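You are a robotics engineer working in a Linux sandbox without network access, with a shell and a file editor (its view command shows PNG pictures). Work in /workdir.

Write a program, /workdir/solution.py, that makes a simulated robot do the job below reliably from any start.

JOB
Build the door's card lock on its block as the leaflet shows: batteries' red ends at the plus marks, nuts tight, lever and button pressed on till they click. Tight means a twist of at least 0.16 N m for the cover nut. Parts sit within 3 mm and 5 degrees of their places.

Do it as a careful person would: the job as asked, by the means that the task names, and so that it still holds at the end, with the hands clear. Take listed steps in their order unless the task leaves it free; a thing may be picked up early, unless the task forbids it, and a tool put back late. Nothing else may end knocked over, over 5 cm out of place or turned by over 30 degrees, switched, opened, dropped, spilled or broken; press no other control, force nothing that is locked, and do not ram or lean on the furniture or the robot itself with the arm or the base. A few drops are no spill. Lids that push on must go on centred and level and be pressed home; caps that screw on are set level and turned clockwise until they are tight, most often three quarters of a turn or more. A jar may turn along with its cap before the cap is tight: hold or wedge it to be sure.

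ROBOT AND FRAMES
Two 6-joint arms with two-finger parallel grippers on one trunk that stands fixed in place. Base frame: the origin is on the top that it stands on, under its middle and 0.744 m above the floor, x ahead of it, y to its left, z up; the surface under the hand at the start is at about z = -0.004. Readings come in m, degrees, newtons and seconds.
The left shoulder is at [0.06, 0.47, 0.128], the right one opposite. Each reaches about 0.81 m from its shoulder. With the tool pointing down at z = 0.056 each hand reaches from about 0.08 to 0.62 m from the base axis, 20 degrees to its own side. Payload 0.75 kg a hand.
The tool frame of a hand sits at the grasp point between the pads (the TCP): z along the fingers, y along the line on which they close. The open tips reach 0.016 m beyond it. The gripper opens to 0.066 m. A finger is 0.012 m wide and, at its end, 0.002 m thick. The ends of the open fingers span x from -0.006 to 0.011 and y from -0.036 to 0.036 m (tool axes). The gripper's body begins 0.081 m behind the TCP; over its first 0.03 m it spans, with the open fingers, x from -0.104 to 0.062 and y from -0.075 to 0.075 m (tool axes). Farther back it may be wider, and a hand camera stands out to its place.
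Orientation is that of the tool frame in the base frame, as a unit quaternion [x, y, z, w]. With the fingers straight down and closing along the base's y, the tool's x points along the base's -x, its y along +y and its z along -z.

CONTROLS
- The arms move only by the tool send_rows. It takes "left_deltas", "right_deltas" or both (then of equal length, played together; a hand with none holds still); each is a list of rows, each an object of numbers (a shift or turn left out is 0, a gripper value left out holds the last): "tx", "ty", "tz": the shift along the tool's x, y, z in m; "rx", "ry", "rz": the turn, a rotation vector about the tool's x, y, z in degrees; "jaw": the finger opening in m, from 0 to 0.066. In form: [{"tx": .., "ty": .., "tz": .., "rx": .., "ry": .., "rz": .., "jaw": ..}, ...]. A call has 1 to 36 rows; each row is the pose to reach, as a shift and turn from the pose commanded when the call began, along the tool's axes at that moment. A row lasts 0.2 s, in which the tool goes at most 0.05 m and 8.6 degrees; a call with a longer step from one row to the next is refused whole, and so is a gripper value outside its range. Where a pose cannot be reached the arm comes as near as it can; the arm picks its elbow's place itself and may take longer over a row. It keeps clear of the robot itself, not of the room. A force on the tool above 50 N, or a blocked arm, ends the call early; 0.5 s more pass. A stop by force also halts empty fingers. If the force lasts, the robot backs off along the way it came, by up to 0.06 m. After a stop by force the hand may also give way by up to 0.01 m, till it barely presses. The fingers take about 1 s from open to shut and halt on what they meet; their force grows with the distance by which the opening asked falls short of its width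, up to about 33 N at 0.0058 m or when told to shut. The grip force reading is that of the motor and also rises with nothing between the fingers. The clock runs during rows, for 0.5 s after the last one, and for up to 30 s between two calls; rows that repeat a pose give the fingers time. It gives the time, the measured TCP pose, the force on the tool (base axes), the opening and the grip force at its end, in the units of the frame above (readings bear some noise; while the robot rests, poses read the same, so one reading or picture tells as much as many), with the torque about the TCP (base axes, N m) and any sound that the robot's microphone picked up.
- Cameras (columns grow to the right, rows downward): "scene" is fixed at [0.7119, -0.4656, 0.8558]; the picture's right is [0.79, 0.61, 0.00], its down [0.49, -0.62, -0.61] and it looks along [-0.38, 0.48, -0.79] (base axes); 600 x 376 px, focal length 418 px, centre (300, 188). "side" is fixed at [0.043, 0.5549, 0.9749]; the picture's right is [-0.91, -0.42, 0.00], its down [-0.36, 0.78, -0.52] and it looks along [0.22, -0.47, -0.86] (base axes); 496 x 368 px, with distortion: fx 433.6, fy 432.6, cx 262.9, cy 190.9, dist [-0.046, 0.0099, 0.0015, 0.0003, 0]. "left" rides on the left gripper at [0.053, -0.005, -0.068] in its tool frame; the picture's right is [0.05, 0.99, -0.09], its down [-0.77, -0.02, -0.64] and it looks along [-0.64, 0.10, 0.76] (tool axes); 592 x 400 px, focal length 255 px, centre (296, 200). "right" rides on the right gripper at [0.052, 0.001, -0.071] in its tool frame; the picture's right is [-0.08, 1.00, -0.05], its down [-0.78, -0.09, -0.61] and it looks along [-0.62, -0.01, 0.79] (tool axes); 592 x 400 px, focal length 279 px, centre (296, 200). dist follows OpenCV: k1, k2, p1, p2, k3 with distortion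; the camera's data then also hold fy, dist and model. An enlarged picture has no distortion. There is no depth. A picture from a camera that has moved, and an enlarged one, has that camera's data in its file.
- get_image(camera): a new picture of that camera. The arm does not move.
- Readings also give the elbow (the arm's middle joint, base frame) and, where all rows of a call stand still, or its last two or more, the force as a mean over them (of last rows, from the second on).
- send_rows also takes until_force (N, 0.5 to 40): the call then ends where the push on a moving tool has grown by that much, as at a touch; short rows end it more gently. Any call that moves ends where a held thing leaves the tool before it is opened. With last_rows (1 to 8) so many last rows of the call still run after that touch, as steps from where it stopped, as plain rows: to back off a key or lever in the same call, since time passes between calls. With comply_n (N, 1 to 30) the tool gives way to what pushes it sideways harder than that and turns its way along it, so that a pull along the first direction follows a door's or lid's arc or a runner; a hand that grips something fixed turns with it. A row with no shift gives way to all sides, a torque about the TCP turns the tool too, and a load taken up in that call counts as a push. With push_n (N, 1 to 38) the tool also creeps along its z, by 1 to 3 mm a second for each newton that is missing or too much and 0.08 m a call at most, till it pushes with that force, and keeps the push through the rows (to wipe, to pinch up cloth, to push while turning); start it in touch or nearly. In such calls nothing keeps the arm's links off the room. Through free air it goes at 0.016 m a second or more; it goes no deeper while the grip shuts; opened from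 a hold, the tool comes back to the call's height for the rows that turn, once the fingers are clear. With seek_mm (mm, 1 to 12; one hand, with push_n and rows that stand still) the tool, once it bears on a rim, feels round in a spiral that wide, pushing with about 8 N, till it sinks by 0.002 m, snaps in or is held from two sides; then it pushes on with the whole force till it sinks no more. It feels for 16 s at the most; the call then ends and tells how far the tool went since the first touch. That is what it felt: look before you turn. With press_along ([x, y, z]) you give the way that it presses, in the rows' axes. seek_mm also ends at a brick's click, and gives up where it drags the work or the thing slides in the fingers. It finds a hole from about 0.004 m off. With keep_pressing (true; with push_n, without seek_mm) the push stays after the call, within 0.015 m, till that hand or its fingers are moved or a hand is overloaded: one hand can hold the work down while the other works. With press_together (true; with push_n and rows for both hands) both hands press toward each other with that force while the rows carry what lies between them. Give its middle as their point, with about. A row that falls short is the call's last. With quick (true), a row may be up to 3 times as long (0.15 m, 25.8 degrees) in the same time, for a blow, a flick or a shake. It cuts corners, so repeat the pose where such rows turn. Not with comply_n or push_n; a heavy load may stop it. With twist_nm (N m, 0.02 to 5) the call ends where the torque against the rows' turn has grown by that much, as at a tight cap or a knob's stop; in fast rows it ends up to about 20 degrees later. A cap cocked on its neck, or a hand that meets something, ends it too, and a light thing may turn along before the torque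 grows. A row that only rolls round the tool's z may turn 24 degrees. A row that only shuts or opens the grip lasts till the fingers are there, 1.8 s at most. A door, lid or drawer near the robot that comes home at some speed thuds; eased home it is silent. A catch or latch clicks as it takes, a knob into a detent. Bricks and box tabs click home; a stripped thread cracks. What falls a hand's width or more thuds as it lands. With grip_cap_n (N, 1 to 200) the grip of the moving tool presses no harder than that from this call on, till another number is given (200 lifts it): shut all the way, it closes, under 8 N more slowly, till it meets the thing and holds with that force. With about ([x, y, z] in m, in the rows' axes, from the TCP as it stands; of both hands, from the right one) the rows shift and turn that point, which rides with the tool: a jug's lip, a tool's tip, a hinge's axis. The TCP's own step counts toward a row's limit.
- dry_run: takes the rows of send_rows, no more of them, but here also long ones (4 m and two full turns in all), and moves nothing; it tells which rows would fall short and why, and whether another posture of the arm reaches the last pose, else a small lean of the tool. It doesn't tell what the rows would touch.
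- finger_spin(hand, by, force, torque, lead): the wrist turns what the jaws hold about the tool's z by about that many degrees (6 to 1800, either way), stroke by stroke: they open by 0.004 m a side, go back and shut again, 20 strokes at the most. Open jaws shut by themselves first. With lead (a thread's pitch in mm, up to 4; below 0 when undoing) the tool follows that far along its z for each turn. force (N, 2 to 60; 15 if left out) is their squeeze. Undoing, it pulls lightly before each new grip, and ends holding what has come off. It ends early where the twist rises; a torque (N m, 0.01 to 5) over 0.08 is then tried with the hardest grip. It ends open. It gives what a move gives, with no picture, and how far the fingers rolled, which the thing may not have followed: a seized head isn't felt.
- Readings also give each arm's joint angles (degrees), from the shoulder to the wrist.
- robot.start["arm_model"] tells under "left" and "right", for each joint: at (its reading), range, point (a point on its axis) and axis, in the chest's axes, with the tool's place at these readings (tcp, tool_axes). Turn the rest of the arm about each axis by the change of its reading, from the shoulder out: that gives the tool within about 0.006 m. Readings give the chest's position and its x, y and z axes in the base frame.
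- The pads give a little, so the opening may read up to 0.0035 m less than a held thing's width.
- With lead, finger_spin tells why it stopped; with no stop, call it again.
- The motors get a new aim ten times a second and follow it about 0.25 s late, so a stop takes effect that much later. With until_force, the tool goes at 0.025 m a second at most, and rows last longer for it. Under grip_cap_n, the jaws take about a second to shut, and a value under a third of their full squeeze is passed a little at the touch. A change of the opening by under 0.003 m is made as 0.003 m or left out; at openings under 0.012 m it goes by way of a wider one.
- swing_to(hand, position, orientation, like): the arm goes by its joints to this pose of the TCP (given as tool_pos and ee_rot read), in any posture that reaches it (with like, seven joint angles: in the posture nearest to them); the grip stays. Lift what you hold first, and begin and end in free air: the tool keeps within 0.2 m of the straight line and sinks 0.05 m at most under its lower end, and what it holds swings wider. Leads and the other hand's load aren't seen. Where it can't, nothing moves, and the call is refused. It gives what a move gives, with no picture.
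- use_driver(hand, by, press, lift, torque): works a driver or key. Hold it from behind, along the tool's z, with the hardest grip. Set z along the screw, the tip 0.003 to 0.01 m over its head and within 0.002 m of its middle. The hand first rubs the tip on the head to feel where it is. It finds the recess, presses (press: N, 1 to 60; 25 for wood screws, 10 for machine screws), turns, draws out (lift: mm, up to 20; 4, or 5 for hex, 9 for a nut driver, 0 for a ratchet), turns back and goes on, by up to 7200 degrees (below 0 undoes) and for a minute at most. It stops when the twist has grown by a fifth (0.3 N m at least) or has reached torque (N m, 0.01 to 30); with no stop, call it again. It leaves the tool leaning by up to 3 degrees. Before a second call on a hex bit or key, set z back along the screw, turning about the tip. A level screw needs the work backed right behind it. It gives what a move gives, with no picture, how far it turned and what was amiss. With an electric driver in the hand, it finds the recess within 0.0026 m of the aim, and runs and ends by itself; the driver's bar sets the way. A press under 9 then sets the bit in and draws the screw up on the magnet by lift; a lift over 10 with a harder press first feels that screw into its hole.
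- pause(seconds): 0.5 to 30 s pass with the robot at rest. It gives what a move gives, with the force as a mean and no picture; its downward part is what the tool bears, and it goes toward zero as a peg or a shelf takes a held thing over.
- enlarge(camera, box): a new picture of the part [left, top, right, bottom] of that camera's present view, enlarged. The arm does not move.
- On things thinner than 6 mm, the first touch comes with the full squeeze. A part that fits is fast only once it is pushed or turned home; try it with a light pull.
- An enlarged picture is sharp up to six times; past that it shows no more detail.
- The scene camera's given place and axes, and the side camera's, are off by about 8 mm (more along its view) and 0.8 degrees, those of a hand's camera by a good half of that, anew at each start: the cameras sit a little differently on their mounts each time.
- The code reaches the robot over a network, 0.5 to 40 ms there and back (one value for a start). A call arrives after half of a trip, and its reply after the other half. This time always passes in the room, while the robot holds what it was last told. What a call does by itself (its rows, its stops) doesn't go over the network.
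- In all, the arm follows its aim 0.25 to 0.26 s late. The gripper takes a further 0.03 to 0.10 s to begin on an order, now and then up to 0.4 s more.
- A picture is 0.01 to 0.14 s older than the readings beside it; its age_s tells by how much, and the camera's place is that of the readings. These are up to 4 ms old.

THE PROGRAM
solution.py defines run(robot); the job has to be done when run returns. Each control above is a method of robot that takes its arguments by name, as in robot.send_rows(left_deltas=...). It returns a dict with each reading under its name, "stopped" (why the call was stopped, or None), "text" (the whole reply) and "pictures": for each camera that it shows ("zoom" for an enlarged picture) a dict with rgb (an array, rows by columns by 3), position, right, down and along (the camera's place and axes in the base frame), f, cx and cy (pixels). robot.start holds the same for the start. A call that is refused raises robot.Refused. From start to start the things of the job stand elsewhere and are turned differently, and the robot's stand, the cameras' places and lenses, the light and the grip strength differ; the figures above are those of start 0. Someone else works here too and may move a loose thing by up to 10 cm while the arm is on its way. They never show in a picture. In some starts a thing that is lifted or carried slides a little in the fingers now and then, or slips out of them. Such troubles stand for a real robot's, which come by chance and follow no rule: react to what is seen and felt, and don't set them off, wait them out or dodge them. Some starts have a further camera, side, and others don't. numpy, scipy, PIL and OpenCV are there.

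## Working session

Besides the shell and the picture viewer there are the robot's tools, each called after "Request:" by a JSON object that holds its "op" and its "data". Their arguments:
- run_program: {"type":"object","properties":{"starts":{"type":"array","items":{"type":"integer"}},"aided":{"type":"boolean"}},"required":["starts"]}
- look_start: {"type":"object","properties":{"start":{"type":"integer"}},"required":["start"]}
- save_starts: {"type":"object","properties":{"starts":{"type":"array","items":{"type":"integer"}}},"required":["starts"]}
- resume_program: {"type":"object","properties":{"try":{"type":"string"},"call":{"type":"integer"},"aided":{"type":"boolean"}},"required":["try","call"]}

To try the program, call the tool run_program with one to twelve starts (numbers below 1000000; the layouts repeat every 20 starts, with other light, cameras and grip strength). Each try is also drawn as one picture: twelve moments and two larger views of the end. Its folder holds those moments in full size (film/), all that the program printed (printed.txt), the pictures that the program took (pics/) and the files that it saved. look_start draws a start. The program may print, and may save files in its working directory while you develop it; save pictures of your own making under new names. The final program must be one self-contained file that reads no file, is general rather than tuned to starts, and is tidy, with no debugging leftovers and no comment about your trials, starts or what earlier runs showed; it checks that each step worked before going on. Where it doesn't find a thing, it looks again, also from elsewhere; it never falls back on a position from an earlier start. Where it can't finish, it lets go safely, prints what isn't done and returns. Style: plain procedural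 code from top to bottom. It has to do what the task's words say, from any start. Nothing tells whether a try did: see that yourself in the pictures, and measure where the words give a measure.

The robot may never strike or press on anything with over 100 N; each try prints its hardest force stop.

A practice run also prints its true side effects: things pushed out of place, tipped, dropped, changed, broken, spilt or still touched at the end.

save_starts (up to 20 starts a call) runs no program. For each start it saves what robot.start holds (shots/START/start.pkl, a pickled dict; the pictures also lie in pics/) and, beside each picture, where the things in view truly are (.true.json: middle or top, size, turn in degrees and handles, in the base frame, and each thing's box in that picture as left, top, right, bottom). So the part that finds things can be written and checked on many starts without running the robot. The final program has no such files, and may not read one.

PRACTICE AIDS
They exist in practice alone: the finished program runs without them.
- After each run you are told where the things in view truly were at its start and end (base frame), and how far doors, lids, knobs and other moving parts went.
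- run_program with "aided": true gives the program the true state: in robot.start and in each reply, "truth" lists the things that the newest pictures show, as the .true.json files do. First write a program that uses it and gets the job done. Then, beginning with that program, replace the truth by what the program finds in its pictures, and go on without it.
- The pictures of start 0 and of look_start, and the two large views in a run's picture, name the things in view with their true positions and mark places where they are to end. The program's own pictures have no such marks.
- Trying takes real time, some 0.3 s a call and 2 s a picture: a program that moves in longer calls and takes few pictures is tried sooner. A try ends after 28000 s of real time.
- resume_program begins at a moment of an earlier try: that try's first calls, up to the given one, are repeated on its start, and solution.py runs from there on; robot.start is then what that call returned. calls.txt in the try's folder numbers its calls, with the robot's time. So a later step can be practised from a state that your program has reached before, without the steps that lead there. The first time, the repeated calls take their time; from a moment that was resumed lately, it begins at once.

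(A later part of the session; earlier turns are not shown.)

```bash
cd /workdir; cat src/d_parts.py src/e_arm.py
```

```text
# ---------------------------------------------------------------- the lock's parts and the work board
# The block's frame has its origin on the middle of the steel plate, x towards the battery end and the label at -y.
# Each part's frame sits at its foot and is turned as the part is in the finished lock.

BOARD_TOP, TABLE_TOP, COVER_TOP = -46, -57, 29
SPINDLE_X, BOLT_X, STUD_X, HOLDER_X, SLOT_PITCH = -55, -102, 136, 87, 17.8


def pin(x, y, size, height, tip, foot=0):
    return [disc(x, y, size, foot, height - 2, rims='' if foot else 'bottom'), round_hole(x, y, tip, height)]


BLOCK = shape(
    box(0, 0, 340, 110, BOARD_TOP, -2, 1.5, 'top sides'), box(0, 0, 292.1, 55.1, -2, 0, 0, 'top'),
    patch(SPINDLE_X, 0, 8.7, 8.7, 0), *pin(BOLT_X, 0, 5.9, 38, 3.6),
    *[p for x in (-STUD_X, STUD_X) for p in [disc(x, 0, 8.9, 0, 26), *pin(x, 0, 4.9, 39, 3, 26)]],
    *[p for x, y in ((-12, 14), (-12, -14), (24, 18), (24, -18), (53.5, 0), (120.5, 0)) for p in pin(x, y, 3.9, 9, 1.6)])
BOARD = shape(box(0, -61, 780, 327, TABLE_TOP, BOARD_TOP))
FIXTURES = shape(
    box(-240, 48, 32, 32, BOARD_TOP, BOARD_TOP + 22), box(-315, -176, 12, 28, BOARD_TOP, BOARD_TOP + 22),
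    *[box(x, y + side, 6, 3, BOARD_TOP, BOARD_TOP + 3) for x in (225, 263) for y in (-52, -1, 49) for side in (-7.5, 7.5)])
LEAFLET = shape(moved(box(0, 25, 426, 50, 0, 302), shift(0, 110 * MM, TABLE_TOP * MM) @ turn(EX, -30)))
ROBOT_FEET = shape(disc(0, 0, 120, -20, 60), *[p for y in (470, -470) for p in (box(55, y, 215, 210, -20, 24), disc(60, y, 150, 0, 190))])


def holder_shape():
    pieces = [box(0, 0, 54.4, 54, 0, 3.7, 0, 'bottom')]
    for side in (1, -1):
        pieces += [box(side * 27.25, 0, 2.6, 54.1, 0, 15.4), box(0, side * 26.2, 52, 1.7, 0, 10.3, 0, 'top'),
                   box(0, side * 8.9, 52, 2.45, 0, 10.1, 0, 'top'), box(side * 33.2, 0, 9.2, 15.2, 0, 3.3, 0, 'top'),
                   round_hole(side * 33.5, 0, 6, 3.3)]
    for y, plus in ((SLOT_PITCH, 17.2), (0, -17.2), (-SLOT_PITCH, 17.2)):
        pieces += [patch(plus, y, 13.5, 11.2, 3.8), patch(-plus, y, 8.4, 2.2, 3.8)]
    return shape(*pieces)


def grip(width, low, height, yaws, x=0, y=0):
    """A way to hold a part: the fingers close at these yaws, bear on it at this height and reach down to low."""
    return {'width': width * MM, 'low': low * MM, 'at': np.array([x, y, height]) * MM, 'yaws': yaws}


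ALONG, ACROSS, ROUND = (0, 180), (90, 270), tuple(np.arange(0, 360, 15))

# period: the turn about z that leaves a part as it was, 0 for any.  middle: its middle (mm).
PARTS = {
    'spindle': {
        'body': shape(box(0, 0, 7.7, 7.7, 0, 68, 0, 'sides bottom'), patch(0, 0, 7.3, 7.3, 68)),
        'period': 90, 'middle': (0, 0, 34), 'grips': [grip(8, 50, 58, ALONG + ACROSS)]},
    'cassette': {
        'body': shape(disc(0, 0, 43.8, 0, 11.2, rims='bottom'), round_hole(0, 0, 42.5, 12), patch(0, 0, 8.7, 8.7, 12)),
        'period': 90, 'middle': (0, 0, 6), 'grips': [grip(44, 2, 7, ROUND)]},
    'bush': {
        'body': shape(disc(0, 0, 24, 0, 13), round_hole(0, 0, 6.85, 13)),
        'period': 0, 'middle': (0, 0, 6.5), 'grips': [grip(24, 2.5, 8, ROUND)]},
    'wheel': {
        'body': shape(disc(0, 0, 31, 0, 12, rims=''), toothed(32.1, 28.15, 16, 0.26, 0.75, 12), patch(0, 0, 8.7, 8.7, 12)),
        'period': 90, 'middle': (0, 0, 6), 'grips': [grip(31, 2, 7, tuple(np.arange(11.25, 360, 22.5)))]},
    'motor': {
        'body': shape(box(0, 0, 21.8, 39.8, 0, 5.8), box(0, 0, 21.8, 18.8, 5.9, 21, 3.85), round_hole(0, 14.05, 5.65, 5.8),
                      round_hole(0, -14.05, 5.65, 5.8)),
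        'period': 180, 'middle': (0, 0, 10.5), 'grips': [grip(19, 10, 14.5, ALONG), grip(22, 8, 13.5, ACROSS)]},
    'circuit': {
        'body': shape(box(0, 0, 35.6, 47.7, 0, 4), box(-2, 0, 18, 22, 4, 17, 1), box(13.5, 0, 6.8, 17.8, 4, 10.9),
                      round_hole(0, 18, 5.9, 4), round_hole(0, -18, 5.9, 4),
                      *[patch(x, y, 4.1, 2.1, 4.9) for x in (-14, -8, 10) for y in (-20, -15, 15, 20)]),
        'period': 360, 'middle': (0, 0, 8.5), 'grips': [grip(22, 7, 12, ALONG, -2)]},
    'holder': {
        'body': holder_shape(), 'period': 360, 'middle': (0, 0, 7.7), 'grips': [grip(54, 2, 6.5, ALONG)]},
    'battery': {
        'body': shape(*[moved(p, shift(0, 0, 7 * MM) @ turn(EY, 90)) for p in (disc(0, 0, 14, -24.45, 24.45), band(14, 12.55))]),
        'period': 360, 'middle': (0, 0, 7), 'grips': [grip(14, 3.5, 7, ALONG)]},
    'cover': {
        'body': shape(box(0, 0, 300.2, 63.1, 0, 30.8), box(29, 0, 82, 36, 30.5, 41.8, 3.1), round_hole(-STUD_X, 0, 6.4, 30.8),
                      round_hole(STUD_X, 0, 6.4, 30.8), round_hole(BOLT_X, 0, 8.8, 30.8), round_hole(SPINDLE_X, 0, 13.3, 30.8)),
        'period': 360, 'middle': (0, 0, 21), 'grips': [grip(36, 32.5, 36.5, ALONG, 4)]},
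    'nut': {
        'body': shape(disc(0, 0, 19.8, 0, 14.2, rims='bottom'), toothed(20.1, 19.15, 24, 0.26, 0.8, 14.2), round_hole(0, 0, 17.85, 14.2),
                      round_hole(0, 0, 5.6, 0, -EZ)),
        'period': 0, 'middle': (0, 0, 8.5), 'grips': [grip(20, 3, 8.5, ROUND)]},
    'lever': {
        'body': shape(disc(0, 0, 41.4, 0, 4), disc(0, 0, 23.8, 7.5, 22, rims='bottom'), box(0, -44.8, 20.2, 110.6, 21.8, 35.4, 3.1)),
        'period': 360, 'middle': (0, -39.5, 18), 'grips': [grip(20, 23, 29, ACROSS, 0, -22)]},
    'button': {
        'body': shape(disc(0, 0, 21.9, 0, 12, rims='bottom'), disc(0, 0, 25.8, 12.5, 22.7, 1.5), round_hole(0, 0, 6.6, 0, -EZ)),
        'period': 0, 'middle': (0, 0, 11.5), 'grips': [grip(26, 10, 17, ROUND)]},
}


def finger_shape(opening):
    """The ends of the two fingers, in the tool's frame."""
    pieces = []
    for side in (1, -1):
        ends = np.array([[8.65, 0, 16], [-1.2, -0.1, 15.9], [-1.2, 1.4, 15.9], [8.65, 1.5, 16],
                         [17.75, 0.25, -20], [-14.2, 3.5, -20], [-14.2, 17.85, -20], [15.5, 17.85, -20]])
        ends = (ends + (0, opening / 2 / MM, 0)) * (1, side, 1)
        pieces.append(wedge(ends[:4], ends[4:], (0, 1, 3, 4, 7)))
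    return shape(*pieces)


def finger_bulk(opening):
    """The whole fingers with their pads, a little fuller than they are."""
    pieces = []
    for side in (1, -1):
        rings = [np.array([[x1, 0, z], [x0, 0, z], [x0, y, z], [x1, y, z]]) for x0, x1, y, z in
                 ((-6, 9, 2, 16), (-15, 18, 19, -20), (-20, 38, 34, -32), (-34, 38, 40, -81))]
        rings = [(r + (0, opening / 2 / MM, 0)) * (1, side, 1) for r in rings]
        pieces += [wedge(a, b) for a, b in zip(rings, rings[1:])]
    return shape(*pieces)

# ---------------------------------------------------------------- the arms

UPPER_ARM, FOREARM, HAND_LENGTH, ELBOW_SET = np.hypot(0.06, 0.3), 0.3, 0.1997, np.degrees(np.arctan2(0.06, 0.3))
JOINT_LOW, JOINT_HIGH = np.array([-170, -100, 8, -170, 8, -171]), np.array([170, 67, 174, 170, 122, 171])
DOWN = turn(EY, 180)
OPEN = 0.066


class Trouble(Exception):
    """A step went wrong in a way that calls for a fresh look and another attempt."""


def spin(axis, degrees):
    c, s = np.cos(np.radians(degrees)), np.sin(np.radians(degrees))
    return np.array([[c, -s, 0], [s, c, 0], [0, 0, 1]] if axis == 'z' else [[c, 0, s], [0, 1, 0], [-s, 0, c]])


def forward(arm, q):
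    """The tool's pose that the robot reckons from six joint angles."""
    waist = spin('z', arm['sense'] * q[0])
    forearm = waist @ spin('y', q[1] + q[2])
    tool = forearm @ spin('z', arm['sense'] * q[3]) @ spin('y', q[4]) @ spin('z', arm['sense'] * q[5])
    upper = waist @ spin('y', q[1] + ELBOW_SET)
    return frame(tool, arm['shoulder'] + upper[:, 2] * UPPER_ARM + forearm[:, 2] * FOREARM + tool[:, 2] * HAND_LENGTH)


def backward(arm, T):
    """The joint angles for a reckoned pose, elbow up; beyond reach, those of the stretched arm."""
    wrist = T[:3, 3] - T[:3, 2] * HAND_LENGTH - arm['shoulder']
    far, waist = np.linalg.norm(wrist), heading(wrist)
    line_of_sight = np.degrees(np.arccos(wrist[2] / far))
    upper, lower = (np.degrees(np.arccos(np.clip((a * a + far * far - b * b) / (2 * a * far), -1, 1)))
                    for a, b in ((UPPER_ARM, FOREARM), (FOREARM, UPPER_ARM)))
    rest = (spin('z', waist) @ spin('y', line_of_sight + lower)).T @ T[:3, :3]
    return np.array([arm['sense'] * waist, line_of_sight - upper - ELBOW_SET, upper + lower + ELBOW_SET,
                     arm['sense'] * heading(rest[:2, 2]), np.degrees(np.arccos(np.clip(rest[2, 2], -1, 1))),
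                     arm['sense'] * heading((-rest[2, 0], rest[2, 1]))])


def tool_at(arm, q=None):
    """Where the tool truly is at these joint readings (by default the present ones)."""
    return shift(arm['base']) @ forward(arm, (arm['q'] if q is None else q) + arm['offsets'])


def joints_for(arm, T):
    return backward(arm, shift(-arm['base']) @ T) - arm['offsets']


def joint_room(q):
    """How many degrees the joints are from their limits; a nearly stretched elbow counts as one."""
    return min((q - JOINT_LOW).min(), (JOINT_HIGH - q).min(), q[2] - 32)


def softness(arm, q):
    """By how many degrees each joint sags under the arm's weight, and by how many its friction holds it back."""
    forearm = np.sin(np.radians(q[1] + q[2]))
    tool = forward(arm, q * (0, 1, 1, 1, 1, 1))[0, 2]
    elbow_load = FOREARM * forearm + 0.08 * tool
    shoulder_load = elbow_load + 1.3 * UPPER_ARM * np.sin(np.radians(q[1] + ELBOW_SET))
    sag = np.array([0, 2.1 * shoulder_load, 1.4 * elbow_load, 0, 0, 0])
    return sag, np.array([0.12, 0.1 + 0.55 * abs(sag[1]), 0.42, 0.15, 0.25, 0.15])


def new_arm(robot, name):
    start, picture = robot.start, robot.start['pictures'][name]
    side = 1 if name == 'left' else -1
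    arm = {'robot': robot, 'name': name, 'side': side, 'sense': -side, 'shoulder': np.array([0.06, 0.47 * side, 0.128]),
           'offsets': np.zeros(6), 'base': np.zeros(3), 'held': None, 'jaw': start[name + '_opening'],
           'lens': {key: picture[key] for key in ('f', 'cx', 'cy')}, 'size': np.array(picture['rgb'].shape[1::-1]),
           'lag': np.zeros((6, 2)), 'doubt': np.tile(np.diag([0.3, 0.1]) ** 2, (6, 1, 1)), 'way': np.zeros(6)}
    read(arm, start)
    axes = Rotation.from_matrix(np.column_stack([picture['right'], picture['down'], picture['along']])).as_matrix()
    arm['mount'] = inverse(forward(arm, arm['q'])) @ frame(axes, picture['position'])
    lose_track(arm)
    return arm


def read(arm, reply):
    name = arm['name']
    rough = forward(arm, np.delete(reply[name + '_joint angles'], 2))
    arm['q'] = backward(arm, frame(rough[:3, :3], reply[name + '_tool_pos']))
    arm['opening'], arm['force'] = reply[name + '_opening'], np.array(reply[name + '_force'])
    return reply


def aim_for(arm, q, way):
    """The command that brings the joints to q when they come to it in these directions."""
    sag, friction = softness(arm, q)
    return q - sag - arm['lag'][:, 0] + way * (friction + arm['lag'][:, 1])


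def lose_track(arm):
    """After the robot has changed its own command, reckons that command from the readings."""
    arm['command'] = aim_for(arm, arm['q'], arm['way'])
    arm['doubt'][:, 0, 0] += 0.3 ** 2


def learn_lag(arm, travel):
    """Updates each moved joint's sag and friction from where it came to rest (a small Kalman filter)."""
    surprise = aim_for(arm, arm['q'], arm['way']) - arm['command']
    for j in np.flatnonzero(travel > 0):
        doubt, seen = arm['doubt'][j], np.array([1, -arm['way'][j]])
        doubt += np.diag([0.03, 0.01]) ** 2 * (1 + min(np.linalg.norm(travel), 60) / 3)
        gain = doubt @ seen / (seen @ doubt @ seen + 0.06 ** 2)
        arm['lag'][j] += gain * surprise[j]
        doubt -= np.outer(gain, seen @ doubt)


def rows_between(start, poses):
    """Rows, as send_rows takes them, from a commanded pose to further ones."""
    steps = [gap(np.eye(4), inverse(start) @ T) for T in poses]
    return [dict(zip(('tx', 'ty', 'tz', 'rx', 'ry', 'rz'), map(float, np.r_[s[:3], np.degrees(s[3:])]))) for s in steps]


def send(arm, rows, **options):
    try:
        return read(arm, arm['robot'].send_rows(**{arm['name'] + '_deltas': rows}, **options))
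    except arm['robot'].Refused as refusal:
        raise Trouble(f'a move was refused ({refusal})')


def follow(arm, path, free=True, **options):
    """Takes the joints through a list of readings, a row each, making up for their sag and friction.

    free says that nothing is touched on the way.  Gives the last reply."""
    first, aims, q = arm['q'], [], arm['q']
    command, way = arm['command'], arm['way'].copy()
    stirred = np.abs(np.array(path) - first).max(0) > 0.04
    for goal in path:
        turning = stirred & (np.abs(goal - q) > 1e-3)
        way = np.where(turning, np.sign(goal - q), way)
        if not aims:
            aims.append(np.where(turning, aim_for(arm, q, way), command))
        aims.append(np.where(stirred, aim_for(arm, goal, way), command))
        q = goal
    aims.append(aims[-1])
    while aims:
        some, aims = aims[:36], aims[36:]
        reply = send(arm, rows_between(forward(arm, arm['command']), [forward(arm, a) for a in some]), **options)
        arm['command'], arm['way'] = some[-1], way
        if reply['stopped']:
            lose_track(arm)
            return reply
    if free:
        learn_lag(arm, np.abs(np.array(path) - first).max(0) * stirred)
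    return reply


def eased(count):
    """Shares of a way, one for each row, that start and end gently."""
    steps = np.minimum(np.minimum(np.arange(count) + 1, 0.6 * np.arange(count, 0, -1)), 2)
    return np.cumsum(steps) / steps.sum()


def straight(arm, goal, pace=0.012):
    """Joint readings along the straight line to a pose, at about pace metres a row."""
    start = tool_at(arm)
    step = gap(start, goal)
    count = int(max(np.linalg.norm(step[:3]) / pace, np.degrees(np.linalg.norm(step[3:])) / 4) * 1.2) + 2
    path = [joints_for(arm, nudge(start, step * share)) for share in eased(count)]
    if min(map(joint_room, path)) < min(joint_room(arm['q']), 0) - 3 or np.abs(np.diff([arm['q'], *path], axis=0)).max() > 25:
        raise Trouble('a pose is out of reach')
    return path


def sweep(arm, start, goal):
    """Joint readings evenly from one posture to another."""
    poses = [forward(arm, start + (goal - start) * share) for share in np.linspace(0, 1, 7)]
    steps = np.array([gap(a, b) for a, b in zip(poses, poses[1:])])
    rows = 6 * max(np.linalg.norm(steps[:, :3], axis=1).max() / 0.03, np.degrees(np.linalg.norm(steps[:, 3:], axis=1).max()) / 6.5)
    return [start + (goal - start) * share for share in eased(int(rows) + 3)]


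def glide(arm, goal, pace=0.012, free=True, **options):
    return follow(arm, straight(arm, goal, pace), free, **options)


def set_jaw(arm, opening, **options):
    arm['jaw'] = float(np.clip(opening, 0, OPEN))
    return send(arm, [{'jaw': arm['jaw']}] * 2, **options)
```

```bash
cd /workdir; cat src/f_look.py dev/hooks.py dev/x1.py dev/build.py
```

```text
# ---------------------------------------------------------------- looking through the hand cameras

def camera_at(arm):
    return tool_at(arm) @ arm['mount']


def snap(arm, points=None, most=6.0):
    """A picture from the hand's camera; given points (base frame), enlarged to the part of the view that holds them."""
    robot, name, size = arm['robot'], arm['name'], arm['size']
    if points is None:
        return prepare(robot.get_image(camera=name)['pictures'][name])
    lens = {'f': arm['lens']['f'], 'centre': np.array([arm['lens']['cx'], arm['lens']['cy']])}
    at = np.clip(project(lens, carry(inverse(camera_at(arm)), points)), 0, size)
    half = size / 2 * np.clip((np.ptp(at, axis=0) / size).max(), 1 / most, 0.95)
    middle = np.clip((at.min(0) + at.max(0)) / 2, half, size - half)
    return prepare(robot.enlarge(camera=name, box=[float(v) for v in (*(middle - half), *(middle + half))])['pictures']['zoom'])


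def around(points, margin):
    """The points, each pushed out by a margin along all three axes."""
    return (np.reshape(points, (-1, 1, 3)) + np.vstack([np.eye(3), -np.eye(3)]) * margin).reshape(-1, 3)


def finger_screen(arm):
    return finger_bulk(arm['opening']), inverse(arm['mount']), 1.0 * MM


def find_mount(arm):
    """Corrects the camera's given place on the gripper from the look of the fingers."""
    fingers, given = finger_shape(arm['opening']), inverse(arm['mount'])
    pictures = [snap(arm, around(carry(tool_at(arm), fingers['edges'][:, :3]), 6 * MM), 2.0)]
    facing = frame(np.diag([1, -1, -1]), carry(given, (0, 0, 0.012)))
    tries = search(pictures[0], fingers, [shift(0, 0, d * MM) @ given for d in range(-20, 21, 2)], facing, 0.016, 0.5 * MM, keep=8)
    fits = [fit(pictures, fingers, pose, reach=2 * MM, prior=stiffness(0.01, 0.4), expected=given) for _, pose in tries]
    pose, share, _ = max(fits, key=lambda f: f[1], default=(given, 0, None))
    if share > 0.45:
        arm['mount'] = inverse(pose)
    return share > 0.45


def find_block(arm, picture, guess, radius, yaws):
    """The block's pose in the camera's frame, sought round a guess (base frame), with its share and firmness."""
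    seen, screens = inverse(camera_at(arm)) @ guess, [finger_screen(arm)]
    tries = search(picture, BLOCK, [seen @ turn(EZ, yaw) for yaw in yaws], seen, radius, max(radius / 45, 1.5 * MM), screens, 6)
    fits = [fit([picture], BLOCK, pose, screens, min(12 * MM, radius / 2)) for _, pose in tries]
    return max(fits, key=lambda f: f[1], default=(seen, 0, None))


def calibrate_arms(work):
    """Finds the joints' offsets, the shoulders' shifts and the block's pose that best explain all views of the block."""
    arms, first = list(work['arms'].values()), work['block']

    def misses(x):
        for arm, y in zip(arms, x[:18].reshape(2, 9)):
            arm['offsets'], arm['base'] = y[:6], y[6:] * MM
        work['block'] = nudge(first, np.r_[x[18:21] * MM, 0, 0, np.radians(x[21])])
        steps = np.array([gap(work['block'], tool_at(arm, q) @ arm['mount'] @ seen) for arm, q, seen in work['views']])
        steps = steps / np.r_[[0.7 * MM] * 3, np.radians([0.3, 0.3, 0.15])]
        return np.r_[steps.ravel(), x[:18] / np.tile([0.7, 0.7, 0.7, 2.5, 2.5, 3, 2, 2, 1.5], 2)]

    start = np.r_[np.concatenate([np.r_[arm['offsets'], arm['base'] / MM] for arm in arms]), np.zeros(4)]
    misses(least_squares(misses, start, loss='soft_l1', f_scale=2).x)
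import pickle, time, traceback
np.set_printoptions(precision=2,suppress=True,linewidth=200)
LOG=open('log.txt','w'); STATE={'n':0,'t':0,'calls':0,'truth':{}}; MOVES=[]
def log(*a): print(f"[{STATE['calls']}]",*a,file=LOG,flush=True)
def mmdeg(g): return np.r_[g[:3]*1000,np.degrees(g[3:])]
def drawn(pic,items,screens=(),tag=''):
    im=cv2.cvtColor(pic['rgb'],cv2.COLOR_RGB2BGR); cols=[(255,0,255),(0,255,255),(255,255,0),(0,128,255),(0,255,0)]
    for k,it in enumerate(items):
        body,pose=it[:2]; P,A,_=seen_edges(body,pose,it[2] if len(it)>2 else screens); P=carry(pose,P); at=project(pic,P)
        for u,z in zip(at,P[:,2]):
            if z>0 and np.abs(u).max()<5000: cv2.circle(im,(int(round(u[0]*16)),int(round(u[1]*16))),12,cols[k%5],-1,cv2.LINE_AA,4)
    STATE['n']+=1; name=f"o{STATE['calls']:04d}_{STATE['n']:03d}_{tag}.jpg"; cv2.imwrite(name,np.ascontiguousarray(im[::-1,::-1]),[1,88]); return name
class Spy:
    def __init__(s,r): s.r=r; s.start=r.start; s.Refused=r.Refused
    def __getattr__(s,k):
        f=getattr(s.r,k)
        def g(**kw):
            STATE['calls']+=1; r=f(**kw); STATE['last']=r
            if r.get('truth'): STATE['truth']=r['truth']
            if 't' in r: STATE['t']=r['t']
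            if k not in('get_image','enlarge'):
                extra=[l for l in r['text'].splitlines() if not l.startswith(('t:','left_','right_','chest'))]
                if r.get('stopped') or any(o in kw for o in('seek_mm','push_n','torque')) or 'sound' in r['text'].lower(): log('   reply',k,{a:b for a,b in kw.items() if 'deltas' not in a},r.get('stopped'),' | '.join(extra)[:400])
            return r
        return g
_learn=learn_lag
def learn_lag(arm,travel):
    MOVES.append((arm['name'],arm['q'].copy(),arm['command'].copy(),arm['way'].copy(),travel.copy(),aim_for(arm,arm['q'],arm['way'])-arm['command'],arm['held'] is not None)); _learn(arm,travel)
def view_pose(arm,target,yaw,tilt,far,roll=0):
    R=turn(EZ,yaw)@turn(EX,roll)@turn(EY,tilt)@DOWN; ray=unit(np.array([0,-0.38,1.]))
    return shift(target-(R@arm['mount']@shift(ray*far))[:3,3])@R
def run(robot):
    robot=Spy(robot); arms={n:new_arm(robot,n) for n in ('left','right')}
    work={'arms':arms,'views':[],'block':shift(0.4,0.03,0.052)@turn(EZ,-90)}
    for arm in arms.values():
        park=shift(0.25,0.33*arm['side'],0.2)@turn(EZ,-40*arm['side'])@DOWN
        follow(arm,sweep(arm,arm['q'],joints_for(arm,park))); m0=arm['mount']; log(arm['name'],find_mount(arm),mmdeg(gap(m0,arm['mount'])))
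    for arm in arms.values():
        s=arm['side']; q0=arm['q']
        for k,(x,yaw,tilt,far,roll) in enumerate(((60,-10,-10,.29,0),(60,-70,-20,.26,0),(100,-120,-5,.24,10),(80,-30,-30,.24,-15),(90,30,0,.24,-15),(70,-40,0,.21,-20))):
            T=view_pose(arm,carry(work['block'],(-s*x*MM,0,0)),yaw*s,tilt,far,roll*s); q=joints_for(arm,T)
            if joint_room(q)<0: log('skip',k,q); continue
            follow(arm,sweep(arm,arm['q'],q)); pic=snap(arm); wide=not work['views']
            X,share,_=find_block(arm,pic,work['block'],0.13 if wide else 0.04,range(-21,22,3) if wide else range(-8,9,2))
            log(k,T[:3,3],share,mmdeg(gap(work['block'],camera_at(arm)@X)))
            if share>0.42:
                work['views'].append((arm,arm['q'],X))
                if wide: B=camera_at(arm)@X; work['block']=shift(B[:3,3])@turn(EZ,heading(B[:3,0]))
                calibrate_arms(work)
        log(arm['offsets'],arm['base']*1000,work['block'][:3,3]*1000,heading(work['block'][:3,0]))
        if s>0:
            T0=shift(carry(work['block'],(-0.055,0,0.065)))@turn(EZ,-60)@turn(EY,-12)@DOWN
            follow(arm,sweep(arm,arm['q'],joints_for(arm,shift(0,0,.04)@T0))); glide(arm,T0); rng=np.random.default_rng(0)
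            def seen():
                pic=snap(arm,around(carry(work['block'],(-0.055,0,0)),0.05)); X,sh,_=fit([pic],BLOCK,inverse(camera_at(arm))@work['block'],[finger_screen(arm)],3*MM)
                return work['block']@inverse(X)@inverse(arm['mount']),sh
            V,sh=seen()
            for i in range(24):
                goal=shift(rng.normal(size=3)*(2*MM))@T0 if i%3==0 else goal
                want=tool_at(arm)@inverse(V)@goal; glide(arm,want); V,sh=seen()
                log(i,round(sh,2),'vision',mmdeg(gap(goal,V)),'read',mmdeg(gap(want,tool_at(arm))),'dq',arm['q']-joints_for(arm,want))
            glide(arm,shift(0,0,.08)@T0); log(arm['lag'].T)
        follow(arm,sweep(arm,arm['q'],q0))
    pickle.dump(MOVES,open('moves.pkl','wb'))
import sys,glob
s='\n'.join(open(f).read() for f in sorted(glob.glob('/workdir/src/*.py')))
for f in sys.argv[1:]: s+='\n'+open(f).read()
open('/workdir/solution.py','w').write(s); compile(s,'solution.py','exec'); print(len(s.splitlines()),'lines')
```

```bash
cd /workdir; cat > dev/m1.py <<'E'
import pickle,numpy as np,sys
np.set_printoptions(precision=2,suppress=True,linewidth=220)
for st in (2,5):
    M=pickle.load(open(f'runs/014_start{st}/moves.pkl','rb'))
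    for m in M[:36]:
        print(m[0][0],m[1].round(0),'q-cmd',m[1]-m[2],'way',m[3].astype(int),'trav',m[4].round(1),'sur',m[5])
    print()
E
python3 dev/m1.py; cat runs/014_start2/calls.txt | sed -n 14,30p | cut -c1-300
```

```text
l [ 36. -23. 119.  -0.  84.  -4.] q-cmd [ 0.16  0.9   0.19 -0.15 -0.14  0.19] way [-1 -1  1 -1 -1 -1] trav [18.5 56.1 77.4  0.1 22.5 58. ] sur [ 0.04  0.09  0.19 -0.3  -0.39  0.04]
r [ 36. -23. 119.  -0.  85.  -3.] q-cmd [ 0.09  1.07  0.12 -0.1   0.27  0.32] way [-1 -1  1  0 -1 -1] trav [ 0.9 18.9 42.7  0.  24.5 40.8] sur [-0.03  0.26  0.12 -0.1   0.02  0.17]
l [54. 18. 61. -7. 94. 43.] q-cmd [-0.17  0.52  1.03  0.15  0.04 -0.2 ] way [ 1  1 -1 -1  1  1] trav [17.9 40.9 57.4  6.7  9.4 47. ] sur [-0.08  0.06  0.02  0.29  0.63 -0.08]
l [ 49.  17.  71.   6.  73. -22.] q-cmd [ 0.16  1.94  0.25 -0.16  0.19  0.37] way [-1 -1  1  1 -1 -1] trav [ 5.   0.5  9.9 13.1 21.4 65.3] sur [0.03 0.05 0.02 0.04 0.15 0.21]
l [ 51.  24.  61.  -0.  84. -71.] q-cmd [-0.04  0.3   1.46 -0.22 -0.43  0.31] way [ 1  1 -1 -1  1 -1] trav [ 1.9  6.7 10.3  6.3 10.9 49. ] sur [ 0.11 -0.27  0.4  -0.34 -0.5  -0.05]
l [ 52.   1. 104.   1.  42.  23.] q-cmd [-0.04  1.64  0.15 -0.19  0.13 -0.14] way [ 1 -1  1  1 -1  1] trav [ 0.7 22.6 42.7  0.9 41.9 94.3] sur [ 0.01  0.12 -0.28  0.11  0.16 -0.01]
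l [51. 18. 72.  1. 75. 80.] q-cmd [ 0.1   0.45  1.2  -0.19 -0.47 -0.09] way [-1  1 -1  1  1  1] trav [ 0.5 16.3 31.2  0.3 33.2 56.3] sur [-0.11  0.1  -0.1   0.01 -0.15  0.05]
l [54. 40. 44.  0. 84. -7.] q-cmd [-0.26  1.06  0.32  0.08  0.36  0.16] way [ 1  1 -1 -1  1 -1] trav [ 3.  21.8 27.3  1.   8.6 86.8] sur [-0.18  0.51 -0.88  0.22  0.81 -0.19]
l [54. 39. 53.  0. 75. -7.] q-cmd [-0.17  2.54 -0.52 -0.06  0.58  0.02] way [ 1 -1  1 -1 -1 -1] trav [0.2 0.9 9.1 0.2 8.7 0. ] sur [ 0.08 -0.12 -0.04 -0.12  0.   -0.16]
l [55. 39. 52. -0. 76. -7.] q-cmd [-0.09  0.91  0.47 -0.16  0.29  0.03] way [ 1  1 -1 -1  1  1] trav [0.  0.5 0.9 0.  0.8 0.4] sur [ 0.1  -0.06  0.04 -0.13  0.03  0.2 ]
l [55. 39. 52.  0. 76. -7.] q-cmd [ 0.11  0.77  0.7  -0.12  0.08  0.32] way [-1  1 -1  1  1 -1] trav [0.1 0.2 0.3 0.1 0.2 0.1] sur [ 0.04 -0.16  0.25  0.04 -0.2   0.12]
l [55. 39. 52.  0. 76. -7.] q-cmd [ 0.17  0.68  0.85 -0.12 -0.04  0.41] way [-1  1 -1  1  1 -1] trav [0.1 0.2 0.3 0.  0.2 0.1] sur [ 0.06 -0.17  0.27  0.01 -0.22  0.14]
l [54. 40. 52.  0. 76. -7.] q-cmd [ 0.08  0.43  1.3  -0.13 -0.29  0.45] way [-1  1 -1  1  1 -1] trav [0.  0.4 0.5 0.  0.2 0.1] sur [-0.06 -0.34  0.6   0.   -0.37  0.11]
l [55. 40. 52. -0. 77. -7.] q-cmd [-0.13  0.81  0.81 -0.23  0.13  0.41] way [ 1  1 -1  1  1 -1] trav [0.1 0.3 0.5 0.  0.2 0.1] sur [ 0.04  0.19 -0.16 -0.1   0.21  0.02]
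l [55. 40. 53. -0. 76. -7.] q-cmd [-0.13  2.22  0.58 -0.22 -0.14  0.01] way [ 1 -1  1  1 -1 -1] trav [0.  0.2 0.2 0.1 0.2 0. ] sur [ 0.02 -0.22  0.84 -0.09 -0.6  -0.39]
l [54. 39. 53. -0. 75. -7.] q-cmd [ 0.16  2.19  0.61 -0.28 -0.24 -0.  ] way [-1 -1  1  1 -1 -1] trav [0.4 0.2 0.3 0.1 0.2 0. ] sur [ 0.02 -0.09  0.29 -0.1  -0.27 -0.4 ]
l [54. 39. 53.  0. 75. -7.] q-cmd [ 0.04  0.63  1.3  -0.06 -0.37 -0.12] way [-1  1 -1  1  1 -1] trav [0.  0.1 0.3 0.1 0.3 0. ] sur [-0.11 -0.02  0.19  0.16 -0.22 -0.52]
l [54. 39. 53. -0. 76. -7.] q-cmd [-0.15  0.54  1.22 -0.09 -0.19  0.07] way [ 1  1 -1 -1  1 -1] trav [0.1 0.1 0.4 0.1 0.4 0. ] sur [-0.01 -0.1   0.01 -0.08  0.08 -0.33]
l [55. 39. 52. -0. 77. -7.] q-cmd [-0.14  2.31  0.09  0.02  0.66  0.07] way [ 1 -1 -1 -1  1  1] trav [0.7 0.1 0.  0.1 0.1 0.6] sur [ 0.01  0.1  -1.13  0.09  0.89 -0.01]
l [55. 39. 52. -0. 76. -7.] q-cmd [-0.12  2.34 -0.08  0.03  0.29  0.16] way [ 1 -1  1 -1 -1 -1] trav [0.  0.1 1.2 0.1 1.  0. ] sur [ 0.02  0.07 -0.59  0.05  0.15 -0.24]
l [55. 39. 53. -0. 76. -7.] q-cmd [-0.1   2.41  0.13  0.09  0.08 -0.24] way [ 1 -1  1 -1 -1  1] trav [0.  0.1 0.7 0.1 0.2 0.3] sur [ 0.05  0.11 -0.04  0.09 -0.15 -0.26]
l [55. 39. 55. -0. 75. -6.] q-cmd [-0.27  2.26  0.4   0.22 -0.3  -0.22] way [ 1 -1  1 -1 -1  1] trav [0.1 0.6 1.3 0.2 0.7 0.5] sur [-0.13 -0.08  0.25  0.17 -0.45 -0.09]
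l [55. 39. 54. -0. 75. -6.] q-cmd [-0.19  0.74  0.83  0.16 -0.05 -0.11] way [ 1  1 -1 -1  1  1] trav [0.1 0.  0.1 0.1 0.3 0. ] sur [ 0.01  0.1  -0.31  0.03 -0.07  0.07]
l [55. 39. 55. -0. 75. -7.] q-cmd [-0.16  0.94  0.46  0.    0.28  0.08] way [ 1  1  1 -1  1 -1] trav [0.  0.  0.  0.  0.4 0.1] sur [ 0.04  0.24  0.26 -0.14  0.3  -0.11]
l [55. 40. 53. -0. 76. -7.] q-cmd [ 0.17  0.72  0.92 -0.14  0.03  0.14] way [-1  1 -1  1  1 -1] trav [0.3 0.5 1.8 0.3 0.6 0.2] sur [ 0.05  0.01 -0.09 -0.06 -0.09  0.01]
l [55. 40. 53. -0. 76. -7.] q-cmd [ 0.17  2.42  0.07 -0.21  0.16  0.14] way [-1 -1  1  1 -1 -1] trav [0.  0.1 0.2 0.1 0.1 0. ] sur [ 0.02  0.08 -0.24 -0.09  0.19  0.01]
l [55. 39. 53. -0. 76. -7.] q-cmd [ 0.18  2.34  0.29 -0.26 -0.05  0.03] way [-1 -1  1  1 -1 -1] trav [0.  0.1 0.2 0.1 0.2 0. ] sur [ 0.03 -0.05  0.1  -0.1  -0.13 -0.1 ]
l [54. 39. 54. -0. 76. -7.] q-cmd [ 0.24  2.35  0.24 -0.35 -0.07  0.13] way [-1 -1  1  1 -1 -1] trav [0.4 0.3 0.5 0.2 0.1 0.4] sur [ 0.07 -0.01  0.01 -0.14 -0.09 -0.01]
l [54. 39. 53.  0. 76. -7.] q-cmd [ 0.07  0.7   0.84 -0.07  0.07  0.09] way [-1  1 -1  1  1 -1] trav [0.1 0.1 0.1 0.1 0.1 0.1] sur [-0.13 -0.02 -0.1   0.2   0.01 -0.04]
l [54. 39. 53.  0. 75. -7.] q-cmd [-0.26  0.61  0.93  0.07 -0.35 -0.26] way [ 1  1 -1 -1  1  1] trav [0.1 0.1 0.  0.2 0.2 0.1] sur [-0.06 -0.1   0.05  0.02 -0.42 -0.05]
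l [54. 40. 52.  0. 76. -7.] q-cmd [-0.23  0.39  1.58  0.06 -0.59 -0.21] way [ 1  1 -1 -1  1  1] trav [0.1 1.2 2.2 0.  1.4 0.1] sur [ 0.01 -0.28  0.7   0.01 -0.46  0.03]
l [54. 40. 51. -0. 77. -7.] q-cmd [-0.15  0.58  1.08 -0.03 -0.05  0.04] way [ 1  1 -1 -1  1 -1] trav [0.  0.3 0.7 0.  0.4 0. ] sur [ 0.08  0.05 -0.17 -0.09  0.31 -0.07]
l [54. 40. 51. -0. 77. -7.] q-cmd [ 0.24  2.34  0.21 -0.29  0.23 -0.01] way [-1 -1  1  1 -1  1] trav [0.1 0.1 0.1 0.1 0.2 0.1] sur [ 0.11  0.08 -0.16 -0.11  0.41  0.24]
l [54. 43. 32.  0. 93. -7.] q-cmd [ 0.11  0.51  1.35 -0.13 -0.36 -0.03] way [-1  1 -1  1  1  1] trav [ 0.   2.3 19.5  0.2 16.5  0.1] sur [-0.09 -0.06  0.24  0.1  -0.24  0.09]
l [ 37. -23. 119.  -1.  84.  -3.] q-cmd [ 0.32  0.93  0.3  -0.21 -0.06  0.14] way [-1 -1  1 -1 -1  1] trav [17.9 65.6 86.8  0.5  9.2  3.1] sur [ 0.19 -0.02 -0.08 -0.3  -0.    0.19]
r [56. 14. 68. -7. 91. 45.] q-cmd [-0.18  0.29  1.27  0.11 -0.35 -0.15] way [ 1  1 -1 -1  1  1] trav [19.5 36.9 50.6  7.1  6.3 48.7] sur [-0.03 -0.28  0.32 -0.04 -0.12 -0.16]

l [ 36. -23. 118.   0.  85.  -4.] q-cmd [0.1  1.23 0.04 0.   0.08 0.13] way [-1 -1  1  0 -1 -1] trav [17.1 47.4 63.   0.  16.6 56.6] sur [-0.02  0.42  0.05  0.   -0.17 -0.02]
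r [ 36. -23. 119.  -0.  84.  -3.] q-cmd [ 0.19  1.03  0.25  0.05 -0.02  0.32] way [-1 -1  1 -1 -1 -1] trav [ 4.4 30.2 38.2  0.1  8.8 44.3] sur [ 0.07  0.22  0.25 -0.1  -0.27  0.17]
l [ 55.  23.  47.  -7. 102.  43.] q-cmd [-0.1   0.63  0.58  0.07 -0.01 -0.22] way [ 1  1 -1 -1  1  1] trav [18.8 46.1 70.8  7.2 17.2 46.8] sur [ 0.03 -0.13 -0.29 -0.08  0.39 -0.05]
l [ 35.  -5.  96.   8.  73. -38.] q-cmd [ 0.35  1.71 -0.04 -0.39  0.39  0.33] way [-1 -1  1  1 -1 -1] trav [20.7 28.2 48.5 15.1 29.  81.2] sur [ 0.24  0.04 -0.03 -0.17  0.2   0.21]
l [ 37.  -2.  93.   0.  78. -86.] q-cmd [-0.12  0.63  0.72 -0.11 -0.02  0.29] way [ 1  1 -1 -1  1 -1] trav [ 2.   3.   2.8  7.4  5.2 48.5] sur [-0.11  0.11  0.11 -0.14 -0.08 -0.02]
l [ 32. -21. 122.  12.  49.  -3.] q-cmd [ 0.37  0.96  0.44 -0.62 -0.11  0.27] way [-1 -1  1  1 -1  1] trav [ 4.8 18.9 28.4 12.4 29.2 82.6] sur [ 0.08 -0.47  0.41 -0.19 -0.45  0.42]
l [34. -2. 94.  3. 75. 61.] q-cmd [-0.1   0.39  1.    0.03 -0.21 -0.13] way [ 1  1 -1 -1  1  1] trav [ 2.5 19.5 28.5  9.1 26.1 64.5] sur [-0.03 -0.01  0.09  0.21  0.01 -0.37]
l [ 28.  22.  69.  16.  94. -13.] q-cmd [ 0.15  0.59  0.9  -0.4  -0.23  0.42] way [-1  1 -1  1  1 -1] trav [ 6.3 23.3 24.8 12.7 19.  74.4] sur [-0.21  0.08 -0.06  0.1  -0.01  0.21]
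l [ 42.  12.  89.   0.  68. -22.] q-cmd [-0.    1.89  0.08 -0.18  0.26  0.11] way [ 1 -1  1 -1 -1 -1] trav [14.2  9.5 20.5 15.8 26.6  7.9] sur [ 0.19  0.19 -0.29 -0.24  0.33 -0.29]
l [ 42.  14.  94.   1.  61. -22.] q-cmd [ 0.23  0.58 -0.1  -0.39  0.54  0.23] way [-1  1  1  1 -1 -1] trav [0.2 1.8 5.4 0.5 7.4 0.3] sur [-0.01 -0.02 -0.19  0.12  0.32  0.07]
l [ 42.  14.  95.   1.  60. -22.] q-cmd [-0.09  1.75  0.19  0.1   0.07 -0.2 ] way [ 1 -1  1 -1 -1  1] trav [0.1 0.2 0.3 0.2 0.4 0. ] sur [-0.07 -0.12  0.23  0.23 -0.37 -0.05]
l [ 42.  14.  94.   0.  60. -22.] q-cmd [-0.1   0.52  0.75  0.04  0.14 -0.21] way [ 1  1 -1 -1  1  1] trav [0.1 0.1 0.2 0.2 0.4 0.1] sur [-0.03 -0.04 -0.07  0.02  0.25 -0.01]
l [ 42.  14.  94.   1.  60. -22.] q-cmd [-0.19  0.64  0.54  0.09  0.46 -0.29] way [ 1  1 -1 -1 -1  1] trav [0.1 0.1 0.  0.  0.1 0.1] sur [-0.1   0.1  -0.22  0.05  0.17 -0.09]
l [ 42.  14.  94.   1.  60. -22.] q-cmd [-0.15  0.66  0.23  0.09  0.24 -0.18] way [ 1  1  1 -1 -1  1] trav [0.1 0.  0.1 0.  0.3 0. ] sur [-0.02  0.07  0.16  0.03 -0.13  0.06]
l [ 42.  14.  94.   0.  60. -21.] q-cmd [-0.17  0.55  0.86  0.08  0.02 -0.04] way [ 1  1 -1 -1  1  1] trav [0.1 0.  0.2 0.  0.2 0. ] sur [-0.03 -0.04  0.07  0.02 -0.08  0.2 ]
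l [ 42.  14.  95.   1.  60. -22.] q-cmd [-0.02  0.63  0.3  -0.21  0.07  0.1 ] way [ 1  1  1  1 -1 -1] trav [0.  0.  0.1 0.1 0.2 0.2] sur [ 0.13  0.06  0.14  0.15 -0.23 -0.08]
l [ 42.  14.  95.   1.  60. -22.] q-cmd [0.21 0.61 0.07 0.12 0.34 0.17] way [-1  1  1 -1 -1 -1] trav [0.7 0.  0.1 0.  0.1 0.5] sur [ 0.03  0.04 -0.17  0.04  0.16  0.04]
l [ 42.  14.  94.   1.  60. -22.] q-cmd [ 0.19  0.62  0.09  0.11  0.35 -0.06] way [-1  1  1 -1 -1  1] trav [0.  0.  0.1 0.1 0.  0.1] sur [-0.01  0.05 -0.07  0.01  0.09  0.18]
l [ 42.  14.  95.   0.  60. -22.] q-cmd [ 0.22  0.57  0.22 -0.41  0.13  0.6 ] way [-1  1  1  1 -1 -1] trav [0.  0.  0.1 0.1 0.  0.3] sur [ 0.03  0.    0.09 -0.16 -0.13  0.41]
l [ 42.  14.  95.   0.  60. -21.] q-cmd [-0.23  1.89  0.06  0.1  -0.06  0.18] way [ 1 -1  1 -1  1  1] trav [0.8 0.4 0.3 0.1 0.2 0.6] sur [-0.09  0.1  -0.11  0.03 -0.1   0.24]
l [ 43.  14.  95.   0.  60. -21.] q-cmd [-0.06  1.89  0.08 -0.1  -0.03  0.74] way [ 1 -1  1 -1  1 -1] trav [0.1 0.  0.  0.  0.2 0.3] sur [ 0.13  0.03 -0.04 -0.18 -0.01  0.28]
l [ 42.  14.  95.   1.  60. -22.] q-cmd [ 0.04  1.89  0.1  -0.06 -0.04  0.14] way [-1 -1  1  1  1 -1] trav [0.2 0.  0.  0.2 0.  0.3] sur [-0.17  0.03 -0.02  0.28 -0.02 -0.46]
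l [ 42.  14.  95.   1.  59. -22.] q-cmd [-0.39  2.02 -0.12  0.39  0.29 -0.19] way [ 1 -1  1 -1 -1  1] trav [0.3 0.2 0.8 0.2 0.6 0.4] sur [-0.22  0.16 -0.23  0.23  0.06 -0.21]
l [ 43.  14.  96.   0.  59. -21.] q-cmd [-0.18  1.93  0.16 -0.04  0.03  0.17] way [ 1 -1  1 -1 -1  1] trav [0.2 0.2 0.3 0.2 0.2 0.2] sur [ 0.1  -0.    0.16 -0.31 -0.24  0.27]
l [ 43.  14.  96.   0.  59. -21.] q-cmd [ 0.22  2.04  0.67 -0.45  0.08  0.7 ] way [-1 -1 -1  1  1 -1] trav [0.1 0.  0.1 0.3 0.1 0.2] sur [ 0.13  0.11 -0.08 -0.23  0.15  0.29]
l [ 43.  14.  95.   0.  60. -21.] q-cmd [ 0.43  0.67  0.78 -0.42 -0.08  0.89] way [-1  1 -1  1  1 -1] trav [0.3 0.3 1.  0.2 0.5 0.5] sur [ 0.27 -0.01  0.09 -0.07 -0.09  0.32]
l [ 42.  14.  95.   0.  60. -21.] q-cmd [ 0.32  0.66  0.75 -0.4  -0.06  0.71] way [-1  1 -1  1  1 -1] trav [0.3 0.  0.1 0.1 0.1 0.3] sur [ 0.03 -0.01  0.01 -0.01 -0.02 -0.02]
l [ 42.  14.  95.   1.  60. -22.] q-cmd [ 0.33  0.59  0.76 -0.39 -0.09  0.07] way [-1  1 -1  1  1  1] trav [0.1 0.  0.  0.  0.  0.1] sur [ 0.03 -0.08  0.01  0.   -0.04 -0.12]
l [ 42.  14.  95.   1.  60. -22.] q-cmd [ 0.23  1.94  0.05 -0.2   0.07  0.42] way [-1 -1  1  1  1 -1] trav [0.5 0.  0.1 0.1 0.1 0.6] sur [-0.09 -0.02 -0.04  0.19  0.11 -0.27]
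l [ 42.  14.  95.   1.  60. -22.] q-cmd [-0.21  0.57  0.05  0.2   0.13 -0.11] way [ 1  1  1 -1 -1  1] trav [0.1 0.1 0.  0.2 0.1 0.3] sur [-0.07 -0.05 -0.02  0.09 -0.06 -0.16]
l [ 42.  14.  95.   1.  60. -22.] q-cmd [-0.16  0.6   0.87  0.12 -0.1   0.1 ] way [ 1  1 -1 -1  1  1] trav [0.1 0.1 0.1 0.1 0.1 0.1] sur [ 0.02  0.    0.13 -0.04 -0.09  0.14]
l [ 42.  15.  94.   1.  61. -22.] q-cmd [-0.09  0.75  0.6   0.03  0.25 -0.07] way [ 1  1 -1 -1  1  1] trav [0.2 0.5 1.1 0.  0.5 0.2] sur [ 0.08  0.14 -0.21 -0.11  0.3  -0.09]
l [ 42.  14.  94.   1.  60. -22.] q-cmd [ 0.11  1.84  0.02 -0.14  0.34  0.28] way [-1 -1  1  1 -1 -1] trav [0.1 0.1 0.2 0.2 0.3 0.2] sur [-0.18 -0.16 -0.02  0.15  0.11 -0.24]
l [ 42.  15.  94.   0.  60. -22.] q-cmd [-0.06  0.62  0.21 -0.13  0.1   0.14] way [ 1  1  1 -1 -1  1] trav [0.2 0.2 0.  0.3 0.  0.4] sur [ 0.11 -0.01  0.18 -0.3  -0.19  0.22]
l [ 42.  11.  83.   0.  74. -21.] q-cmd [-0.05  1.78  1.19 -0.11 -0.4  -0.31] way [ 1 -1 -1 -1  1  1] trav [ 0.   3.3 11.   0.  14.3  0.9] sur [ 0.08 -0.11  0.46 -0.13 -0.51 -0.34]
l [ 37. -23. 118.  -0.  85.  -3.] q-cmd [ 0.39  0.97  0.18  0.03 -0.05 -0.04] way [-1 -1  1 -1  1  1] trav [ 5.8 33.8 35.   0.2 10.5 17.4] sur [ 0.17 -0.03 -0.07 -0.    0.2   0.17]

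14 25.1 s get_image
15 29.5 s send_rows
16 31.4 s send_rows
17 31.4 s enlarge
18 32.8 s send_rows
19 32.8 s enlarge
20 34.1 s send_rows
21 34.2 s enlarge
22 35.5 s send_rows
23 35.5 s enlarge
24 37.0 s send_rows
25 37.0 s enlarge
26 38.4 s send_rows
27 38.4 s enlarge
28 39.8 s send_rows
29 39.8 s enlarge
30 41.1 s send_rows
```

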